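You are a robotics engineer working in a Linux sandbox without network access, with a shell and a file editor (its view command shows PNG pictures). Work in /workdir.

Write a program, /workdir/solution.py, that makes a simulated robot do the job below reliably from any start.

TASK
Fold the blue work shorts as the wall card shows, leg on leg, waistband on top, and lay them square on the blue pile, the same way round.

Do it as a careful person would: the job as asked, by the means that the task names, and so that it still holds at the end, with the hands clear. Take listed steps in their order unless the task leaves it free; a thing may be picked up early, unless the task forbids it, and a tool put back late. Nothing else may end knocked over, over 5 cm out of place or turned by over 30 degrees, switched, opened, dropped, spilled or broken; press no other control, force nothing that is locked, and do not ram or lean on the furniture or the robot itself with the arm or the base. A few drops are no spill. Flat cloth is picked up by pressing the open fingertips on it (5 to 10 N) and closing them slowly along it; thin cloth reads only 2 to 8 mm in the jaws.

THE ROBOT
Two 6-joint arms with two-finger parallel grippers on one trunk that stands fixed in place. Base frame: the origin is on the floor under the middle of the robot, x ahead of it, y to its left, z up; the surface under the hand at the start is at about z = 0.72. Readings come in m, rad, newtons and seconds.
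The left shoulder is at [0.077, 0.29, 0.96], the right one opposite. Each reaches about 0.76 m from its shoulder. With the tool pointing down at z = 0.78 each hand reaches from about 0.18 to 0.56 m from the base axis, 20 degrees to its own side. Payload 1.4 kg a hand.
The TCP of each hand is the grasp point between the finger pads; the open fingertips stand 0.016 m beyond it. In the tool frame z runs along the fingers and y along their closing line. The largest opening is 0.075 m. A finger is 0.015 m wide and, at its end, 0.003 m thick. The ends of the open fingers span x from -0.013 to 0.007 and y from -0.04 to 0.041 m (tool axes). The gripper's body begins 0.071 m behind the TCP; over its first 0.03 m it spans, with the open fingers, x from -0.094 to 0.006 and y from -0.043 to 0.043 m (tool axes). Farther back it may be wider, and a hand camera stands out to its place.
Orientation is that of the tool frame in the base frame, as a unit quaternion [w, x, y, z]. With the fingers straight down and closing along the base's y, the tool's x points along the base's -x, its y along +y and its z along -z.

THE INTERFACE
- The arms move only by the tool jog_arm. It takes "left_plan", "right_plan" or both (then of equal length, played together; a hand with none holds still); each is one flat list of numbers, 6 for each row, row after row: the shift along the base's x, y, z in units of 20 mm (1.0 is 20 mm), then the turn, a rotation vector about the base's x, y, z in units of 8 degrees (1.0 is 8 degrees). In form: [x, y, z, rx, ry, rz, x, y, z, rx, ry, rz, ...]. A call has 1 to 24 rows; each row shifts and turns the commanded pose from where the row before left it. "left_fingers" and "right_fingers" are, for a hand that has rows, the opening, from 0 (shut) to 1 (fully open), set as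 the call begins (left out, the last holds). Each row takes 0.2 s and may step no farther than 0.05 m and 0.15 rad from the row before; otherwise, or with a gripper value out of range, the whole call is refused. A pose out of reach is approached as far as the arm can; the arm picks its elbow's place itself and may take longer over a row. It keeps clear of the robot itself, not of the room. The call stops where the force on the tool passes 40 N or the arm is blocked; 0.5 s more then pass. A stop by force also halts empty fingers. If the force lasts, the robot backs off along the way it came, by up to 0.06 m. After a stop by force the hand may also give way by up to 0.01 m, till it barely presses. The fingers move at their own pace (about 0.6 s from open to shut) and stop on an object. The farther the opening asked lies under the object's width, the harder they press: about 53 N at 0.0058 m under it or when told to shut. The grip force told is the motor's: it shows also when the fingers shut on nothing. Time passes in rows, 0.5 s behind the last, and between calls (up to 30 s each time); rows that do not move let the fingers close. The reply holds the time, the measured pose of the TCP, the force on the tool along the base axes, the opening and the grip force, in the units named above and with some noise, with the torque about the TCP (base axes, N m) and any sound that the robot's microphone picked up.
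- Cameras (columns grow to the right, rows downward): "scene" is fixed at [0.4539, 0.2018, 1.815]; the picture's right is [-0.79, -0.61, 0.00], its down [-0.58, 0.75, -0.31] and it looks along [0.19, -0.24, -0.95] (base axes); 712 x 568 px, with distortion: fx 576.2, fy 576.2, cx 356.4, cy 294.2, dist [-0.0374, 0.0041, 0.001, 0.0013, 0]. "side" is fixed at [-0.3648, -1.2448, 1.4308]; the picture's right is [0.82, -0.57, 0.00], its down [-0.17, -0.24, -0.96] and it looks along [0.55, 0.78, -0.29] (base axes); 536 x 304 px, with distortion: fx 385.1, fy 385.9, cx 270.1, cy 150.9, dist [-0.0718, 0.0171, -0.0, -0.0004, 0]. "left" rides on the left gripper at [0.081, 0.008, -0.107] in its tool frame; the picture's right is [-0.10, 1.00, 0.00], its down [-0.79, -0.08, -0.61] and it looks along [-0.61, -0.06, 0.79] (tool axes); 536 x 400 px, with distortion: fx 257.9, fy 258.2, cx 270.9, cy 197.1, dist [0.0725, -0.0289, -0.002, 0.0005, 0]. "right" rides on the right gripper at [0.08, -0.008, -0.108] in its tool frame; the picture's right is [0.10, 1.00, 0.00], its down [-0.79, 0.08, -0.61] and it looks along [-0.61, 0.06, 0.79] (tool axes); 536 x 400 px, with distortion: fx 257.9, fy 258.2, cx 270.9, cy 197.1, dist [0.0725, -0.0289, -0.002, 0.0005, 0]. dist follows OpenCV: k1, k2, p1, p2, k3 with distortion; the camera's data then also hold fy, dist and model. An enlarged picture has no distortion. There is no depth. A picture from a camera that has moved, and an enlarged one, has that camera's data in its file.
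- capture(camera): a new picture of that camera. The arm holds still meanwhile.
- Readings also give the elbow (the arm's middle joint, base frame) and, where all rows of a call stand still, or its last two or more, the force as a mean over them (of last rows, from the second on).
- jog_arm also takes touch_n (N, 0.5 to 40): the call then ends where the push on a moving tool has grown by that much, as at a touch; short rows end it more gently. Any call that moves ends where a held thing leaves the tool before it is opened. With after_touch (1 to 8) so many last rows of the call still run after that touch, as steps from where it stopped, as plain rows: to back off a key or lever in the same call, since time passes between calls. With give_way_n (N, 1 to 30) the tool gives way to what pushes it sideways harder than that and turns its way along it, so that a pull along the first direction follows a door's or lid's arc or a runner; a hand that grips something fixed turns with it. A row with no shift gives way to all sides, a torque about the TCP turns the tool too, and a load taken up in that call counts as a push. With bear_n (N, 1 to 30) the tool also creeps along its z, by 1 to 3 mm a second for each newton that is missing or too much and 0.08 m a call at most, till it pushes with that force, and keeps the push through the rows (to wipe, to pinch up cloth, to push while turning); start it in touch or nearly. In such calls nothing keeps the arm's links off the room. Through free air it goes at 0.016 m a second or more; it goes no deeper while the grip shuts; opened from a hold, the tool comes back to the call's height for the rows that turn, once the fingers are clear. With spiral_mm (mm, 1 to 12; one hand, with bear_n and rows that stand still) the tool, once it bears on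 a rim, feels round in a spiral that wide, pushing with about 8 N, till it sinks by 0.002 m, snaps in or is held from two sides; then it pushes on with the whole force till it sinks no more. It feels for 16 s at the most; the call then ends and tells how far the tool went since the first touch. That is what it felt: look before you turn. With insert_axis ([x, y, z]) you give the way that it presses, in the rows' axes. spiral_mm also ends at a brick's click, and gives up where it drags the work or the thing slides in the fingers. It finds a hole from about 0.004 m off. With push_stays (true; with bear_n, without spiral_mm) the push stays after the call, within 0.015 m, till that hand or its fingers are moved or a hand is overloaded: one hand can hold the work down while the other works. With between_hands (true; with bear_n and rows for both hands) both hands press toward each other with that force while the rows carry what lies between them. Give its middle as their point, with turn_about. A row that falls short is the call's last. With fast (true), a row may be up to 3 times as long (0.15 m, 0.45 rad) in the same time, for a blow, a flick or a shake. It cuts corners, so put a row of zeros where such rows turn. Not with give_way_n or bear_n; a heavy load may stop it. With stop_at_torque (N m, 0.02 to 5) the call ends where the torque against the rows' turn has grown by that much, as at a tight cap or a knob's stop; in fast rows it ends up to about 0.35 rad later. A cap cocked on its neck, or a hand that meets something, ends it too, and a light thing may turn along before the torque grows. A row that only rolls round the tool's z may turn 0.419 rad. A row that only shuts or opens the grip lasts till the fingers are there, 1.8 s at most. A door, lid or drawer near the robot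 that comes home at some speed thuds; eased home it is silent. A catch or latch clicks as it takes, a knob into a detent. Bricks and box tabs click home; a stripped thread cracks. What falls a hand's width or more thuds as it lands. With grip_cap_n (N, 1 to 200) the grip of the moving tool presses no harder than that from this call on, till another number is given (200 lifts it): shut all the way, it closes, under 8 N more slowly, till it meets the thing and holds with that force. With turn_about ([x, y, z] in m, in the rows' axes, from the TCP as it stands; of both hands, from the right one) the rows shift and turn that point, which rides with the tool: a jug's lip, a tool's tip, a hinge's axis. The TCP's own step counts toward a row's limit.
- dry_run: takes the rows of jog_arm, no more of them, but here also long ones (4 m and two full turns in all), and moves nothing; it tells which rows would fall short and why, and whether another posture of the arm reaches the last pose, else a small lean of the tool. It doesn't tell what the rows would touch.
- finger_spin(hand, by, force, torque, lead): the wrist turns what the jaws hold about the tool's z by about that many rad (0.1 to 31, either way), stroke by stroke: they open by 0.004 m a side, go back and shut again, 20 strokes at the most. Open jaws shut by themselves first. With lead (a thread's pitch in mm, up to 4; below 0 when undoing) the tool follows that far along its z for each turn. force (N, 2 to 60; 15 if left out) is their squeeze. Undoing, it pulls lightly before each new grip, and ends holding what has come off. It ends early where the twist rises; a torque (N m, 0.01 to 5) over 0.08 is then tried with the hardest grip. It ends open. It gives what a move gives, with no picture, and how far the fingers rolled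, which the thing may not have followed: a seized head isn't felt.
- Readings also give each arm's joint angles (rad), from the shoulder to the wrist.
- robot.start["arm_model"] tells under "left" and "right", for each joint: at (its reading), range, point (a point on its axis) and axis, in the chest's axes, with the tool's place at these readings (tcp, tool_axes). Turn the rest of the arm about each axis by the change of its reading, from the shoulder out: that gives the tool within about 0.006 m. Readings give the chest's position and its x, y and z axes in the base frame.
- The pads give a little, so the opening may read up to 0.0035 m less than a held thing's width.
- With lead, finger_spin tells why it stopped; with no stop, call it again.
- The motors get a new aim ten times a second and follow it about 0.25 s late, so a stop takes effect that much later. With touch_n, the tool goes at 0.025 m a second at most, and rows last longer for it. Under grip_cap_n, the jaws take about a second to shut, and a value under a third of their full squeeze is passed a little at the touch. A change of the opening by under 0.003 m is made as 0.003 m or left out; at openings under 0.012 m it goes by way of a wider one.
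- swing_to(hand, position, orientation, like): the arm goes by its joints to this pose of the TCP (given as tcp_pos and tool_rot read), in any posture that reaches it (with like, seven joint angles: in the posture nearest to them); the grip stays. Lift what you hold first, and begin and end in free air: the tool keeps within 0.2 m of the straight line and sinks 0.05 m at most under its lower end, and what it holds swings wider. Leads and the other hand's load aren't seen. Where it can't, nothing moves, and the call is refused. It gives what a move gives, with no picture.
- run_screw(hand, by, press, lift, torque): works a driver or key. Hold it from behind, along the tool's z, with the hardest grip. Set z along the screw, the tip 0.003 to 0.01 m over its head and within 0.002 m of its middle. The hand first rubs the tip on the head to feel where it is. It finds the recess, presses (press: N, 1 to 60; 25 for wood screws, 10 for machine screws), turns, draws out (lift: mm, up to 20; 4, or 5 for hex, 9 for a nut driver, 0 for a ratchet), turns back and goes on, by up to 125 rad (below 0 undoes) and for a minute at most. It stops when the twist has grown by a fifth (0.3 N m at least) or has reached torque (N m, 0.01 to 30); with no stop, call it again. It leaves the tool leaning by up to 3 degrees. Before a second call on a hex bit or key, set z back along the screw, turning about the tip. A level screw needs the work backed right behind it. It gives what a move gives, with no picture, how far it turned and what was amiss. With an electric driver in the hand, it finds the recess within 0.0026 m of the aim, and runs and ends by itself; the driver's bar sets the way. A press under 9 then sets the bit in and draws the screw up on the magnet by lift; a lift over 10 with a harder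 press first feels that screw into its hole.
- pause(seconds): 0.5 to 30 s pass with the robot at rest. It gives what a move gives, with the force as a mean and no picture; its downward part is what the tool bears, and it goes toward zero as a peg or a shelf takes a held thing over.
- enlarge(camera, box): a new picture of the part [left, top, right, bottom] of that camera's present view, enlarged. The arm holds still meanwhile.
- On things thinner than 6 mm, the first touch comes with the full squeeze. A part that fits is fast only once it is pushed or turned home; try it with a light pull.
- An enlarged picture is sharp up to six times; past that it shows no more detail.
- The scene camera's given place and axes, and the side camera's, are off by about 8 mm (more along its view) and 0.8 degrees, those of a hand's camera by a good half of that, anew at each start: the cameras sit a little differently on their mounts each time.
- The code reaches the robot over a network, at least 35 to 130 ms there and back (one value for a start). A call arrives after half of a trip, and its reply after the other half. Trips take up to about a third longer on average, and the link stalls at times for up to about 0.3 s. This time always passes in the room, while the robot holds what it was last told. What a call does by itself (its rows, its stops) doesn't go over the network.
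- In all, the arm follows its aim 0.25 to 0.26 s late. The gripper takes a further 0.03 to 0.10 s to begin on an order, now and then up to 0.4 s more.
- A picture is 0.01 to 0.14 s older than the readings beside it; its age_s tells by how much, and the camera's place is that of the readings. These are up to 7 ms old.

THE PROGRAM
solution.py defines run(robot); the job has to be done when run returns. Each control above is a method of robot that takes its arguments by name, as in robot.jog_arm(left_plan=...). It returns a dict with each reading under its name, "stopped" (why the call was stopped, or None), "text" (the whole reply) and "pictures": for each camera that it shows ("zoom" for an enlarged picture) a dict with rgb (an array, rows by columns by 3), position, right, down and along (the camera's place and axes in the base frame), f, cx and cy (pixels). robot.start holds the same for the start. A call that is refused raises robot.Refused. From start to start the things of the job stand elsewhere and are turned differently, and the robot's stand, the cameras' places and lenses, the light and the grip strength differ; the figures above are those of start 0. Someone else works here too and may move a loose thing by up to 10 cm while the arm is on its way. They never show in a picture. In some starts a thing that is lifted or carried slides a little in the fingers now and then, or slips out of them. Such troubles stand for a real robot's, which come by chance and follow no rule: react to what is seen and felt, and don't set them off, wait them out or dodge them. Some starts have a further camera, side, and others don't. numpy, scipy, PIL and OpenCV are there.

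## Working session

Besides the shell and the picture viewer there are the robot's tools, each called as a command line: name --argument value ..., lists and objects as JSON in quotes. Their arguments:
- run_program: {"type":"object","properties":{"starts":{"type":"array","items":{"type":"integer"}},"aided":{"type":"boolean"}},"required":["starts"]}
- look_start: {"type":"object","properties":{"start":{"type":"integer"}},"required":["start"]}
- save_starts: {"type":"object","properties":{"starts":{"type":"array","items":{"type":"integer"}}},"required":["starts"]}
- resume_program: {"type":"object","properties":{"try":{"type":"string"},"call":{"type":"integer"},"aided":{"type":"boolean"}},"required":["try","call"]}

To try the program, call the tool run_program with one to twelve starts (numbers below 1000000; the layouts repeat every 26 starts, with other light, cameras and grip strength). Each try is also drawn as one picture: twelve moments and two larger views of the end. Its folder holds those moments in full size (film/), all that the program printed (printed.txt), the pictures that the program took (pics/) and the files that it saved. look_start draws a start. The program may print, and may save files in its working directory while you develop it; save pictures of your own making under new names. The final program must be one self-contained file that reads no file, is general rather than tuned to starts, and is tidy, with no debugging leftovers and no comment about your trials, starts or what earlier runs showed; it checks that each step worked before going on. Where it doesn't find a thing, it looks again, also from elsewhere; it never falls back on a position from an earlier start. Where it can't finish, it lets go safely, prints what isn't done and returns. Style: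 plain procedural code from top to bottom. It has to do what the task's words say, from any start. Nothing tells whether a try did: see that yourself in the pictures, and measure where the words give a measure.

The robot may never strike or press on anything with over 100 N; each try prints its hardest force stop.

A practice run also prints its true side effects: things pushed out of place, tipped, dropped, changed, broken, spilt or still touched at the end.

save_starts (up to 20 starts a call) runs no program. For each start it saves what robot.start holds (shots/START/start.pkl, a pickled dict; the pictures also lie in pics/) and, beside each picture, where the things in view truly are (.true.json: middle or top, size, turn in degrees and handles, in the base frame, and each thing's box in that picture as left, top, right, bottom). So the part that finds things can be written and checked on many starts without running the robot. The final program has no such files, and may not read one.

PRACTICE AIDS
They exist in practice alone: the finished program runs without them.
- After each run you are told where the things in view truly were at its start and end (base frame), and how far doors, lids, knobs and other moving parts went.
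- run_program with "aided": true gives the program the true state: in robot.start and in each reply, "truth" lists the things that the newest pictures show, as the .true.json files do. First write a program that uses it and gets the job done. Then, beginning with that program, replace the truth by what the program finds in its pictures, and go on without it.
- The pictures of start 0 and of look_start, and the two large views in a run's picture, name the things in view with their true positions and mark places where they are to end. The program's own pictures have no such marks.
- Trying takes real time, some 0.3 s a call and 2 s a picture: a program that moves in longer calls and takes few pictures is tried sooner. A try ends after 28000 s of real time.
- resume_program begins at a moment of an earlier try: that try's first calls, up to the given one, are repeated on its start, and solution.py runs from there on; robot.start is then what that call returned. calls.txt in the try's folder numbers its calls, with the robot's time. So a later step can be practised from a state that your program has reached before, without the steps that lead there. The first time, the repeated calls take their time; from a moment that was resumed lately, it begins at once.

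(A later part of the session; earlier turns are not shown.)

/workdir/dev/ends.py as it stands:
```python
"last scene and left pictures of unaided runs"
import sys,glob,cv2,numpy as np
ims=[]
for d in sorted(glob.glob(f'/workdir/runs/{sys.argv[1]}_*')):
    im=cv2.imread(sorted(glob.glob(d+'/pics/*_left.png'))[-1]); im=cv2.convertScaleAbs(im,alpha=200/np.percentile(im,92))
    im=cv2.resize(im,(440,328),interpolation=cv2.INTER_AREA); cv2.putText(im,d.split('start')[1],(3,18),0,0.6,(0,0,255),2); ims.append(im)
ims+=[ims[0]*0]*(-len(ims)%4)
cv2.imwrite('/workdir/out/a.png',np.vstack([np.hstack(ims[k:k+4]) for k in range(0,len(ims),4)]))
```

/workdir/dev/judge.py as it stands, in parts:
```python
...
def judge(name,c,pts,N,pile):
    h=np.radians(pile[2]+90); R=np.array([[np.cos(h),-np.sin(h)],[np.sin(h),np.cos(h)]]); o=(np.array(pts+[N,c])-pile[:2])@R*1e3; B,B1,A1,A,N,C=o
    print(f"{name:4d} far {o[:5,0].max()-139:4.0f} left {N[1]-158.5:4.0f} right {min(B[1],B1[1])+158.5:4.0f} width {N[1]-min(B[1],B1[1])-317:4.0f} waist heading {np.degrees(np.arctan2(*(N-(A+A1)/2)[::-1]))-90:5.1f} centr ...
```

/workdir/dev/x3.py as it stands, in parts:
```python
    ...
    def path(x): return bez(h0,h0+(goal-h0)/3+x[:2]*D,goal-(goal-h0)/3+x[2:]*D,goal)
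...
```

run_program --starts '[440,441,442,443,444,445,446,447,448,449,450,451]'

```text
start 440: the program ran to its end; ended at 218 s after 173 calls; force stops 0; side effects: none; picture: runs/084_start440/film.png
truly, at the start (base frame, m): blue work shorts middle [0.453, -0.144, 0.723], its own corners (two of the hem, then the upper outer ends) [[0.209, 0.168, 0.726], [0.222, -0.466, 0.726], [0.698, -0.337, 0.727], [0.69, 0.055, 0.731]], the middle of its top edge [0.695, -0.139, 0.722], 100% lying open
truly, at the end (base frame, m): blue work shorts middle [0.36, 0.446, 0.761], its own corners (two of the hem, then the upper outer ends) [[0.413, 0.262, 0.757], [0.456, 0.288, 0.757], [0.526, 0.407, 0.755], [0.517, 0.407, 0.769]], the middle of its top edge [0.502, 0.594, 0.764], 32% lying open; folded blue work shorts middle [0.376, 0.421, 0.744], turned -86.0 degrees; folded blue work shorts middle [0.357, 0.419, 0.728], turned -89.0 degrees
truly, parts that move: door lever turns from 0 (shut) to 40 (open) degrees: -0 at the start, -0 to -0 on the way, -0 at the end
The shorts lie folded on the pile.

start 441: the program ran to its end; ended at 239 s after 179 calls; force stops 0; side effects: none; picture: runs/084_start441/film.png
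truly, at the start (base frame, m): blue work shorts middle [0.459, -0.13, 0.723], its own corners (two of the hem, then the upper outer ends) [[0.233, 0.195, 0.727], [0.21, -0.438, 0.727], [0.693, -0.337, 0.727], [0.707, 0.056, 0.731]], the middle of its top edge [0.701, -0.139, 0.722], 100% lying open; folded blue work shorts middle [0.445, 0.401, 0.744], turned -84.0 degrees
truly, at the end (base frame, m): blue work shorts middle [0.432, 0.414, 0.761], its own corners (two of the hem, then the upper outer ends) [[0.495, 0.238, 0.76], [0.531, 0.265, 0.755], [0.585, 0.368, 0.753], [0.586, 0.358, 0.766]], the middle of its top edge [0.575, 0.547, 0.774], 32% lying open; folded blue work shorts middle [0.445, 0.401, 0.744], turned -84.0 degrees; folded blue work shorts middle [0.427, 0.401, 0.728], turned -87.0 degrees
truly, parts that move: door lever turns from 0 (shut) to 40 (open) degrees: -0 at the start, -0 to -0 on the way, -0 at the end
The shorts lie folded on the pile.

start 442: the program ran to its end; ended at 227 s after 172 calls; force stops 0; side effects: none; picture: runs/084_start442/film.png
truly, at the start (base frame, m): blue work shorts middle [0.415, -0.03, 0.723], its own corners (two of the hem, then the upper outer ends) [[0.185, 0.293, 0.727], [0.169, -0.341, 0.727], [0.651, -0.234, 0.727], [0.661, 0.158, 0.731]], the middle of its top edge [0.657, -0.036, 0.722], 100% lying open; folded blue work shorts middle [0.408, 0.53, 0.744], turned -83.0 degrees; folded blue work shorts middle [0.39, 0.53, 0.728], turned -86.0 degrees
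truly, at the end (base frame, m): blue work shorts middle [0.39, 0.551, 0.761], its own corners (two of the hem, then the upper outer ends) [[0.467, 0.381, 0.758], [0.494, 0.4, 0.759], [0.552, 0.505, 0.757], [0.543, 0.511, 0.77]], the middle of its top edge [0.528, 0.698, 0.761], 32% lying open; folded blue work shorts middle [0.408, 0.53, 0.744], turned -83.0 degrees; folded blue work shorts middle [0.39, 0.53, 0.728], turned -86.0 degrees
truly, parts that move: door lever turns from 0 (shut) to 40 (open) degrees: -0 at the start, -0 to -0 on the way, -0 at the end
The shorts lie folded on the pile.

start 443: the program ran to its end; ended at 224 s after 173 calls; force stops 0; side effects: none; picture: runs/084_start443/film.png
truly, at the start (base frame, m): blue work shorts middle [0.457, -0.032, 0.723], its own corners (two of the hem, then the upper outer ends) [[0.203, 0.272, 0.727], [0.236, -0.361, 0.726], [0.708, -0.218, 0.727], [0.688, 0.174, 0.731]], the middle of its top edge [0.699, -0.02, 0.722], 100% lying open
truly, at the end (base frame, m): blue work shorts middle [0.461, 0.529, 0.761], its own corners (two of the hem, then the upper outer ends) [[0.515, 0.352, 0.763], [0.559, 0.373, 0.759], [0.621, 0.47, 0.757], [0.615, 0.484, 0.771]], the middle of its top edge [0.608, 0.666, 0.758], 32% lying open; folded blue work shorts middle [0.486, 0.506, 0.744], turned -86.0 degrees; folded blue work shorts middle [0.467, 0.505, 0.728], turned -89.0 degrees; door lever middle [-0.011, 0.766, 1.021], turned to -0.0 degrees (shut 0.0, open 40.0)
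truly, parts that move: door lever turns from 0 (shut) to 40 (open) degrees: -0 at the start, -0 to -0 on the way, -0 at the end
The shorts lie folded on the pile.

start 444: the program ran to its end; ended at 234 s after 173 calls; force stops 0; side effects: none; picture: runs/084_start444/film.png
truly, at the start (base frame, m): blue work shorts middle [0.459, -0.123, 0.723], its own corners (two of the hem, then the upper outer ends) [[0.221, 0.194, 0.726], [0.222, -0.441, 0.726], [0.701, -0.321, 0.727], [0.7, 0.072, 0.731]], the middle of its top edge [0.701, -0.123, 0.722], 100% lying open
truly, at the end (base frame, m): blue work shorts middle [0.397, 0.463, 0.76], its own corners (two of the hem, then the upper outer ends) [[0.456, 0.286, 0.76], [0.477, 0.299, 0.762], [0.557, 0.411, 0.756], [0.548, 0.404, 0.769]], the middle of its top edge [0.55, 0.593, 0.771], 31% lying open; folded blue work shorts middle [0.419, 0.443, 0.744], turned -89.0 degrees; folded blue work shorts middle [0.4, 0.44, 0.728], turned -91.0 degrees; door lever middle [-0.011, 0.666, 1.021], turned to -0.0 degrees (shut 0.0, open 40.0)
truly, parts that move: door lever turns from 0 (shut) to 40 (open) degrees: -0 at the start, -0 to -0 on the way, -0 at the end
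The shorts lie folded on the pile.

start 445: the program ran to its end; ended at 226 s after 173 calls; force stops 0; side effects: none; picture: runs/084_start445/film.png
truly, at the start (base frame, m): blue work shorts middle [0.477, 0.014, 0.723], its own corners (two of the hem, then the upper outer ends) [[0.225, 0.32, 0.726], [0.254, -0.314, 0.726], [0.727, -0.173, 0.727], [0.709, 0.219, 0.731]], the middle of its top edge [0.719, 0.025, 0.722], 100% lying open
truly, at the end (base frame, m): blue work shorts middle [0.481, 0.563, 0.761], its own corners (two of the hem, then the upper outer ends) [[0.493, 0.375, 0.764], [0.541, 0.384, 0.754], [0.617, 0.476, 0.755], [0.619, 0.486, 0.77]], the middle of its top edge [0.65, 0.668, 0.761], 32% lying open; folded blue work shorts middle [0.489, 0.534, 0.744], turned -99.0 degrees; folded blue work shorts middle [0.473, 0.544, 0.728], turned -102.0 degrees
truly, parts that move: door lever turns from 0 (shut) to 40 (open) degrees: -0 at the start, -0 to -0 on the way, -0 at the end
The shorts lie folded on the pile.

start 446: the program ran to its end; ended at 220 s after 173 calls; force stops 0; side effects: none; picture: runs/084_start446/film.png
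truly, at the start (base frame, m): blue work shorts middle [0.503, 0.071, 0.723], its own corners (two of the hem, then the upper outer ends) [[0.268, 0.39, 0.727], [0.262, -0.244, 0.726], [0.743, -0.13, 0.727], [0.746, 0.263, 0.731]], the middle of its top edge [0.745, 0.069, 0.722], 100% lying open
truly, at the end (base frame, m): blue work shorts middle [0.448, 0.651, 0.761], its own corners (two of the hem, then the upper outer ends) [[0.506, 0.468, 0.758], [0.541, 0.487, 0.757], [0.597, 0.593, 0.756], [0.592, 0.599, 0.769]], the middle of its top edge [0.595, 0.786, 0.763], 32% lying open; folded blue work shorts middle [0.471, 0.628, 0.744], turned -86.0 degrees; folded blue work shorts middle [0.452, 0.627, 0.728], turned -89.0 degrees; door lever middle [-0.011, 0.866, 1.021], turned to -0.0 degrees (shut 0.0, open 40.0)
truly, parts that move: door lever turns from 0 (shut) to 40 (open) degrees: -0 at the start, -0 to -0 on the way, -0 at the end
The shorts lie folded on the pile.

start 447: the program ran to its end; ended at 229 s after 177 calls; force stops 0; side effects: none; picture: runs/084_start447/film.png
truly, at the start (base frame, m): blue work shorts middle [0.548, 0.026, 0.723], its own corners (two of the hem, then the upper outer ends) [[0.315, 0.346, 0.727], [0.306, -0.288, 0.727], [0.787, -0.176, 0.727], [0.792, 0.217, 0.731]], the middle of its top edge [0.79, 0.022, 0.722], 100% lying open
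truly, at the end (base frame, m): blue work shorts middle [0.469, 0.586, 0.761], its own corners (two of the hem, then the upper outer ends) [[0.509, 0.406, 0.757], [0.525, 0.405, 0.754], [0.625, 0.521, 0.756], [0.619, 0.524, 0.769]], the middle of its top edge [0.631, 0.713, 0.763], 32% lying open; folded blue work shorts middle [0.485, 0.569, 0.744], turned -93.0 degrees; folded blue work shorts middle [0.464, 0.572, 0.728], turned -96.0 degrees; door lever middle [0.039, 0.816, 1.021], turned to -0.0 degrees (shut 0.0, open 40.0)
truly, parts that move: door lever turns from 0 (shut) to 40 (open) degrees: -0 at the start, -0 to -0 on the way, -0 at the end
The shorts lie folded on the pile.

start 448: the program ran to its end; ended at 216 s after 173 calls; force stops 0; side effects: none; picture: runs/084_start448/film.png
truly, at the start (base frame, m): blue work shorts middle [0.464, -0.032, 0.723], its own corners (two of the hem, then the upper outer ends) [[0.233, 0.29, 0.726], [0.22, -0.344, 0.726], [0.701, -0.235, 0.727], [0.709, 0.157, 0.731]], the middle of its top edge [0.706, -0.037, 0.722], 100% lying open; folded blue work shorts middle [0.418, 0.518, 0.744], turned -80.0 degrees; folded blue work shorts middle [0.401, 0.52, 0.728], turned -83.0 degrees
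truly, at the end (base frame, m): blue work shorts middle [0.398, 0.542, 0.761], its own corners (two of the hem, then the upper outer ends) [[0.485, 0.384, 0.754], [0.504, 0.383, 0.755], [0.56, 0.507, 0.755], [0.554, 0.511, 0.769]], the middle of its top edge [0.521, 0.697, 0.764], 31% lying open; folded blue work shorts middle [0.418, 0.518, 0.744], turned -80.0 degrees; folded blue work shorts middle [0.401, 0.52, 0.728], turned -83.0 degrees; door lever middle [-0.011, 0.766, 1.021], turned to -0.0 degrees (shut 0.0, open 40.0)
truly, parts that move: door lever turns from 0 (shut) to 40 (open) degrees: -0 at the start, -0 to -0 on the way, -0 at the end
The shorts lie folded on the pile.

start 449: the program ran to its end; ended at 212 s after 172 calls; force stops 0; side effects: none; picture: runs/084_start449/film.png
truly, at the start (base frame, m): blue work shorts middle [0.461, 0.01, 0.723], its own corners (two of the hem, then the upper outer ends) [[0.231, 0.332, 0.726], [0.216, -0.302, 0.726], [0.698, -0.194, 0.727], [0.706, 0.199, 0.731]], the middle of its top edge [0.703, 0.004, 0.722], 100% lying open
truly, at the end (base frame, m): blue work shorts middle [0.411, 0.586, 0.761], its own corners (two of the hem, then the upper outer ends) [[0.443, 0.407, 0.755], [0.46, 0.404, 0.759], [0.556, 0.503, 0.757], [0.552, 0.512, 0.774]], the middle of its top edge [0.579, 0.693, 0.765], 31% lying open; folded blue work shorts middle [0.422, 0.562, 0.744], turned -96.0 degrees; folded blue work shorts middle [0.403, 0.57, 0.728], turned -99.0 degrees; door lever middle [-0.011, 0.816, 1.021], turned to -0.0 degrees (shut 0.0, open 40.0)
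truly, parts that move: door lever turns from 0 (shut) to 40 (open) degrees: -0 at the start, -0 to -0 on the way, -0 at the end
The shorts lie folded on the pile.

start 450: the program ran to its end; ended at 233 s after 173 calls; force stops 0; side effects: none; picture: runs/084_start450/film.png
truly, at the start (base frame, m): blue work shorts middle [0.447, -0.024, 0.723], its own corners (two of the hem, then the upper outer ends) [[0.211, 0.294, 0.726], [0.208, -0.34, 0.726], [0.688, -0.223, 0.727], [0.689, 0.169, 0.731]], the middle of its top edge [0.689, -0.025, 0.722], 100% lying open
truly, at the end (base frame, m): blue work shorts middle [0.4, 0.514, 0.761], its own corners (two of the hem, then the upper outer ends) [[0.463, 0.334, 0.75], [0.492, 0.338, 0.748], [0.551, 0.465, 0.755], [0.548, 0.478, 0.77]], the middle of its top edge [0.532, 0.66, 0.76], 31% lying open; folded blue work shorts middle [0.419, 0.497, 0.744], turned -86.0 degrees; folded blue work shorts middle [0.4, 0.496, 0.728], turned -89.0 degrees
truly, parts that move: door lever turns from 0 (shut) to 40 (open) degrees: -0 at the start, -0 to -0 on the way, -0 at the end
The shorts lie folded on the pile.

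start 451: the program ran to its end; ended at 222 s after 173 calls; force stops 0; side effects: none; picture: runs/084_start451/film.png
truly, at the start (base frame, m): blue work shorts middle [0.496, 0.024, 0.723], its own corners (two of the hem, then the upper outer ends) [[0.252, 0.336, 0.726], [0.264, -0.298, 0.726], [0.741, -0.17, 0.727], [0.733, 0.223, 0.731]], the middle of its top edge [0.738, 0.029, 0.722], 100% lying open
truly, at the end (base frame, m): blue work shorts middle [0.375, 0.611, 0.76], its own corners (two of the hem, then the upper outer ends) [[0.447, 0.438, 0.754], [0.459, 0.437, 0.758], [0.527, 0.557, 0.756], [0.522, 0.558, 0.77]], the middle of its top edge [0.519, 0.747, 0.767], 31% lying open; folded blue work shorts middle [0.388, 0.593, 0.744], turned -88.0 degrees; folded blue work shorts middle [0.369, 0.59, 0.728], turned -91.0 degrees; door lever middle [-0.011, 0.816, 1.021], turned to -0.0 degrees (shut 0.0, open 40.0)
truly, parts that move: door lever turns from 0 (shut) to 40 (open) degrees: -0 at the start, -0 to -0 on the way, -0 at the end
The shorts lie folded on the pile.
```

```bash
cd /workdir && cmp solution.py /tmp/final_6.py && echo same && cat dev/judge.py && cat > /tmp/j84.py <<'E'
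import sys
sys.path.insert(0,'/workdir/dev')
from judge import judge
D=[(440,[.36,.446],[[.413,.262],[.456,.288],[.526,.407],[.517,.407]],[.502,.594],(.376,.421,-86)),
(441,[.432,.414],[[.495,.238],[.531,.265],[.585,.368],[.586,.358]],[.575,.547],(.445,.401,-84)),
(442,[.39,.551],[[.467,.381],[.494,.4],[.552,.505],[.543,.511]],[.528,.698],(.408,.53,-83)),
(443,[.461,.529],[[.515,.352],[.559,.373],[.621,.47],[.615,.484]],[.608,.666],(.486,.506,-86)),
(444,[.397,.463],[[.456,.286],[.477,.299],[.557,.411],[.548,.404]],[.55,.593],(.419,.443,-89)),
(445,[.481,.563],[[.493,.375],[.541,.384],[.617,.476],[.619,.486]],[.65,.668],(.489,.534,-99)),
(446,[.448,.651],[[.506,.468],[.541,.487],[.597,.593],[.592,.599]],[.595,.786],(.471,.628,-86)),
(447,[.469,.586],[[.509,.406],[.525,.405],[.625,.521],[.619,.524]],[.631,.713],(.485,.569,-93)),
(448,[.398,.542],[[.485,.384],[.504,.383],[.56,.507],[.554,.511]],[.521,.697],(.418,.518,-80)),
(449,[.411,.586],[[.443,.407],[.46,.404],[.556,.503],[.552,.512]],[.579,.693],(.422,.562,-96)),
(450,[.4,.514],[[.463,.334],[.492,.338],[.551,.465],[.548,.478]],[.532,.66],(.419,.497,-86)),
(451,[.375,.611],[[.447,.438],[.459,.437],[.527,.557],[.522,.558]],[.519,.747],(.388,.593,-88))]
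for d in D:
    judge(str(d[0]),*d[1:])
E
python /tmp/j84.py; python dev/ends.py 084; cat dev/measure.py
```

```text
same
import numpy as np
def judge(name,c,pts,N,pile):
    h=np.radians(pile[2]+90); R=np.array([[np.cos(h),-np.sin(h)],[np.sin(h),np.cos(h)]]); o=(np.array(pts+[N,c])-pile[:2])@R*1e3; B,B1,A1,A,N,C=o
    print(f"{name:4d} far {o[:5,0].max()-139:4.0f} left {N[1]-158.5:4.0f} right {min(B[1],B1[1])+158.5:4.0f} width {N[1]-min(B[1],B1[1])-317:4.0f} waist heading {np.degrees(np.arctan2(*(N-(A+A1)/2)[::-1]))-90:5.1f} centre {C.round()} B-B' {(B-B1).round()} A-A' {(A-A1).round()}")
def run(robot):
    for camera in ('left', 'scene'):
        for thing in robot.capture(camera=camera).get('truth') or []:
            if 'own_corners' in thing:
                print({key: value for key, value in thing.items() if key != 'box'})
                returnTraceback (most recent call last):
  File "/tmp/j84.py", line 17, in <module>
    judge(str(d[0]),*d[1:])
    ~~~~~^^^^^^^^^^^^^^^^^^
  File "/workdir/dev/judge.py", line 4, in judge
    print(f"{name:4d} far {o[:5,0].max()-139:4.0f} left {N[1]-158.5:4.0f} right {min(B[1],B1[1])+158.5:4.0f} width {N[1]-min(B[1],B1[1])-317:4.0f} waist heading {np.degrees(np.arctan2(*(N-(A+A1)/2)[::-1]))-90:5.1f} centre {C.round()} B-B' {(B-B1).round()} A-A' {(A-A1).round()}")
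            ^^^^^^^^^
ValueError: Unknown format code 'd' for object of type 'str'
```

```bash
cd /workdir && sed -i 's/judge(str(d\[0\])/judge(d[0]/' /tmp/j84.py && python /tmp/j84.py; python dev/ends.py 084; ls -la out/a.png; ls; ls tries 2>/dev/null | tail -20
```

```text
 440 far   10 left    5 right   -3 width    8 waist heading   2.0 centre [-14.  26.] B-B' [-45. -23.] A-A' [-9.  1.]
 441 far    6 left  -27 right   -9 width  -18 waist heading  -2.7 centre [-12.  14.] B-B' [-39. -23.] A-A' [ -0. -10.]
 442 far    1 left   -6 right    3 width  -10 waist heading  -1.1 centre [-15.  23.] B-B' [-29. -16.] A-A' [-8.  7.]
 443 far   -6 left   -7 right    3 width  -10 waist heading  -1.0 centre [-23.  25.] B-B' [-45. -18.] A-A' [-5. 14.]
 444 far   -2 left  -11 right    1 width  -12 waist heading  -0.2 centre [-22.  20.] B-B' [-21. -13.] A-A' [-9. -7.]
 445 far   -1 left   -1 right    2 width   -3 waist heading  -0.7 centre [-12.  27.] B-B' [-46. -16.] A-A' [ 0. 10.]
 446 far   -4 left  -10 right   -4 width   -6 waist heading  -4.2 centre [-21.  25.] B-B' [-36. -17.] A-A' [-5.  6.]
 447 far    3 left   -7 right   -3 width   -4 waist heading   0.3 centre [-17.  16.] B-B' [-16.   0.] A-A' [-6.  3.]
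 448 far   -1 left   -0 right   11 width  -11 waist heading   0.8 centre [-16.  27.] B-B' [-19.   4.] A-A' [-5.  5.]
 449 far    3 left  -12 right    5 width  -17 waist heading  -1.7 centre [-13.  23.] B-B' [-17.   1.] A-A' [-5.  9.]
 450 far  -10 left   -4 right   -7 width    3 waist heading   1.3 centre [-18.  18.] B-B' [-29.  -2.] A-A' [-2. 13.]
 451 far   -1 left   -9 right    0 width   -9 waist heading  -0.3 centre [-12.  18.] B-B' [-12.   1.] A-A' [-5.  1.]
-rw-r--r-- 1 agent agent 2314363 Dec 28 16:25 out/a.png
dev
out
pics
runs
shots
solution.py
src
start0
```

View /workdir/out/a.png

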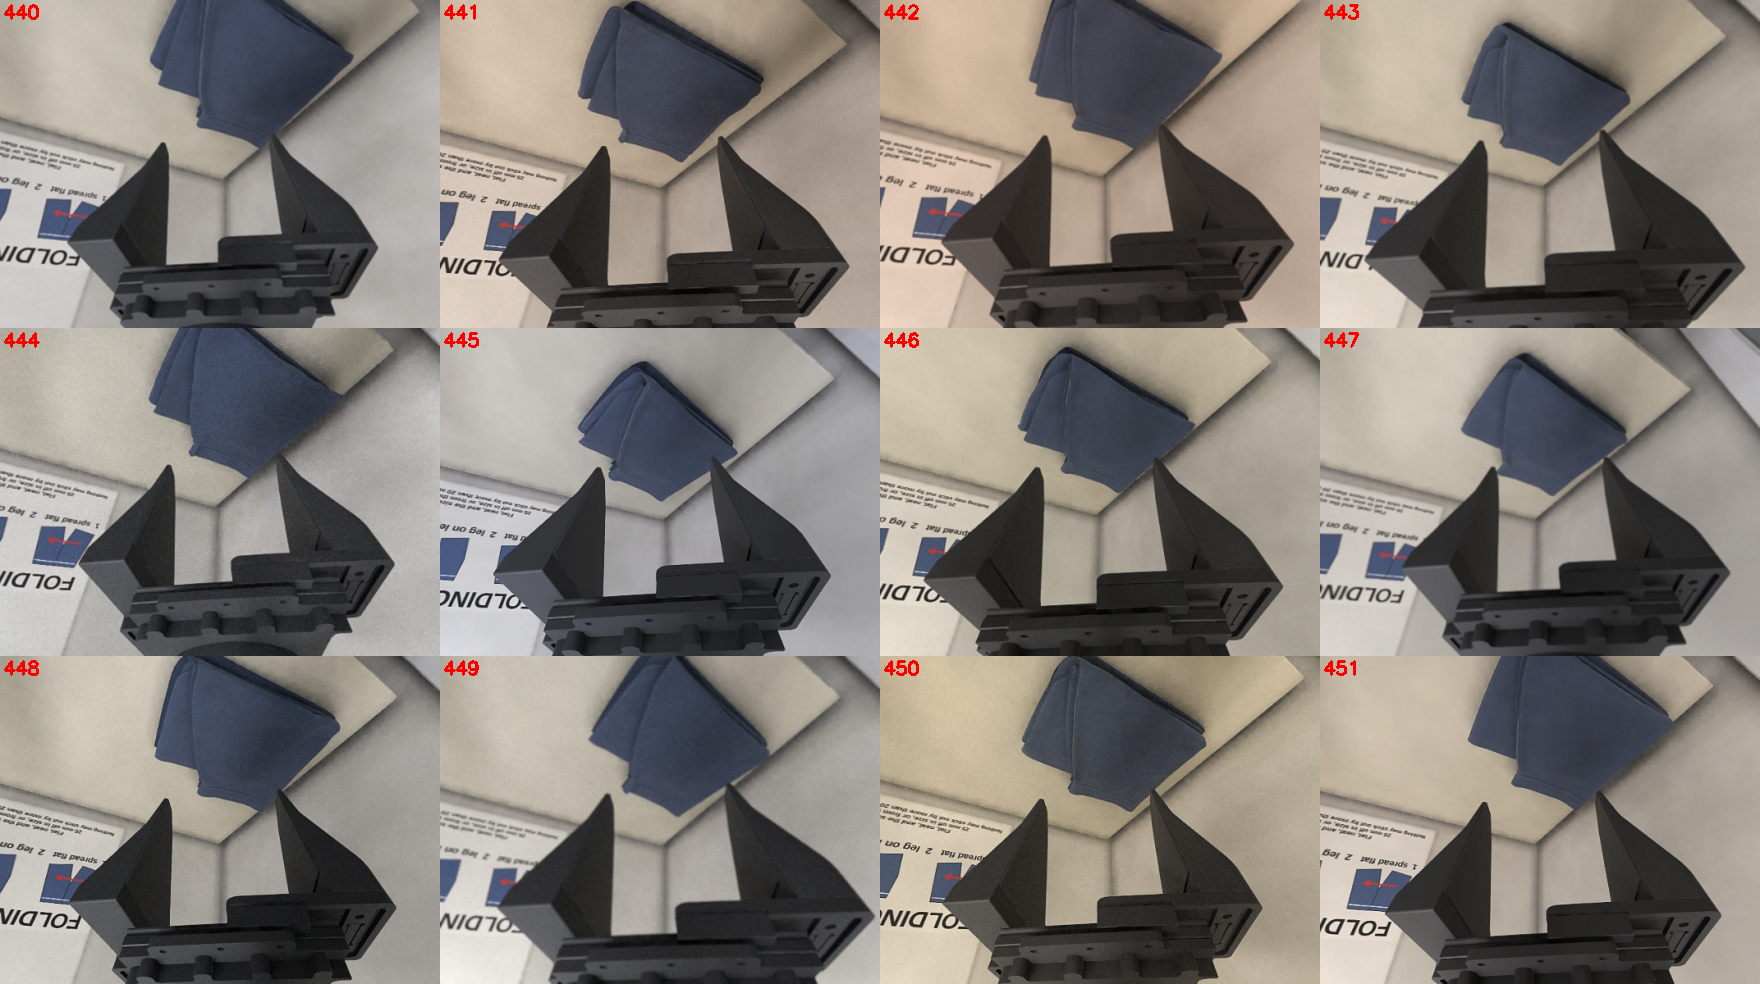

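```bash
cd /workdir && ls runs | tail -16 && for d in runs/084*44[01]*; do echo $d; tail -4 $d/calls.txt; cat $d/printed.txt; done
```

```text
083_start439
083_start458
083_start465
083_start491
084_start440
084_start441
084_start442
084_start443
084_start444
084_start445
084_start446
084_start447
084_start448
084_start449
084_start450
084_start451
runs/084_start440
170 215.3 s jog_arm
171 217.7 s jog_arm
172 217.8 s capture
173 217.9 s capture
The shorts lie folded on the pile.
runs/084_start441
176 235.7 s jog_arm
177 238.2 s jog_arm
178 238.3 s capture
179 238.5 s capture
The shorts lie folded on the pile.
```

```bash
cd /workdir && cp solution.py dev/final_6.py && cp dev/measure.py solution.py
```

```text
(no output)
```

resume_program --try "084_start441" --call 179 --aided true

```text
start 441: the program ran to its end; ended at 239 s after 1 calls; force stops 0; side effects: none; picture: runs/085_start441/film.png
truly, at the start (base frame, m): blue work shorts middle [0.459, -0.13, 0.723], its own corners (two of the hem, then the upper outer ends) [[0.233, 0.195, 0.727], [0.21, -0.438, 0.727], [0.693, -0.337, 0.727], [0.707, 0.056, 0.731]], the middle of its top edge [0.701, -0.139, 0.722], 100% lying open; folded blue work shorts middle [0.445, 0.401, 0.744], turned -84.0 degrees
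truly, at the end (base frame, m): blue work shorts middle [0.432, 0.414, 0.761], its own corners (two of the hem, then the upper outer ends) [[0.495, 0.238, 0.76], [0.531, 0.265, 0.755], [0.585, 0.368, 0.753], [0.586, 0.358, 0.766]], the middle of its top edge [0.575, 0.547, 0.774], 32% lying open; folded blue work shorts middle [0.445, 0.401, 0.744], turned -84.0 degrees; folded blue work shorts middle [0.427, 0.401, 0.728], turned -87.0 degrees
{'name': 'blue work shorts', 'centre': [0.432, 0.414, 0.761], 'corners': [[0.324, 0.25, 0.751], [0.531, 0.265, 0.755], [0.575, 0.551, 0.765], [0.304, 0.535, 0.766]], 'top_z': 0.78, 'own_corners': [[0.495, 0.238, 0.76], [0.531, 0.265, 0.755], [0.585, 0.368, 0.753], [0.586, 0.358, 0.766]], 'lies_open': 0.32, 'neck': [0.575, 0.547, 0.774]}
```

```bash
cd /workdir && cp dev/final_6.py solution.py && cmp solution.py /tmp/final_6.py && echo restored
```

```text
restored
```

```bash
cd /workdir && cmp solution.py /tmp/final_6.py && echo "solution.py is the final build" && python -m py_compile solution.py && wc -l solution.py && python - <<'E'
import numpy as np
pile=np.array([.445,.401]); h=np.radians(-84+90)
R=np.array([[np.cos(h),-np.sin(h)],[np.sin(h),np.cos(h)]])
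P=np.array([[.324,.25],[.531,.265],[.575,.551],[.304,.535],[.495,.238],[.585,.368],[.586,.358],[.575,.547]])
o=(P-pile)@R*1e3
print(o.round())
print('near',round(-139-o[:,0].min()),'far',round(o[:,0].max()-139),'left',round(o[:,1].max()-158.5),'right',round(-158.5-o[:,1].min()),'(+ = sticks out)')
print('size diff',(np.ptp(o,axis=0)-[278,317]).round())
E
```

```text
solution.py is the final build
942 solution.py
[[-136. -138.]
 [  71. -144.]
 [ 145.  136.]
 [-126.  148.]
 [  33. -167.]
 [ 136.  -47.]
 [ 136.  -58.]
 [ 145.  132.]]
near -3 far 6 left -10 right 9 (+ = sticks out)
size diff [ 3. -2.]
```

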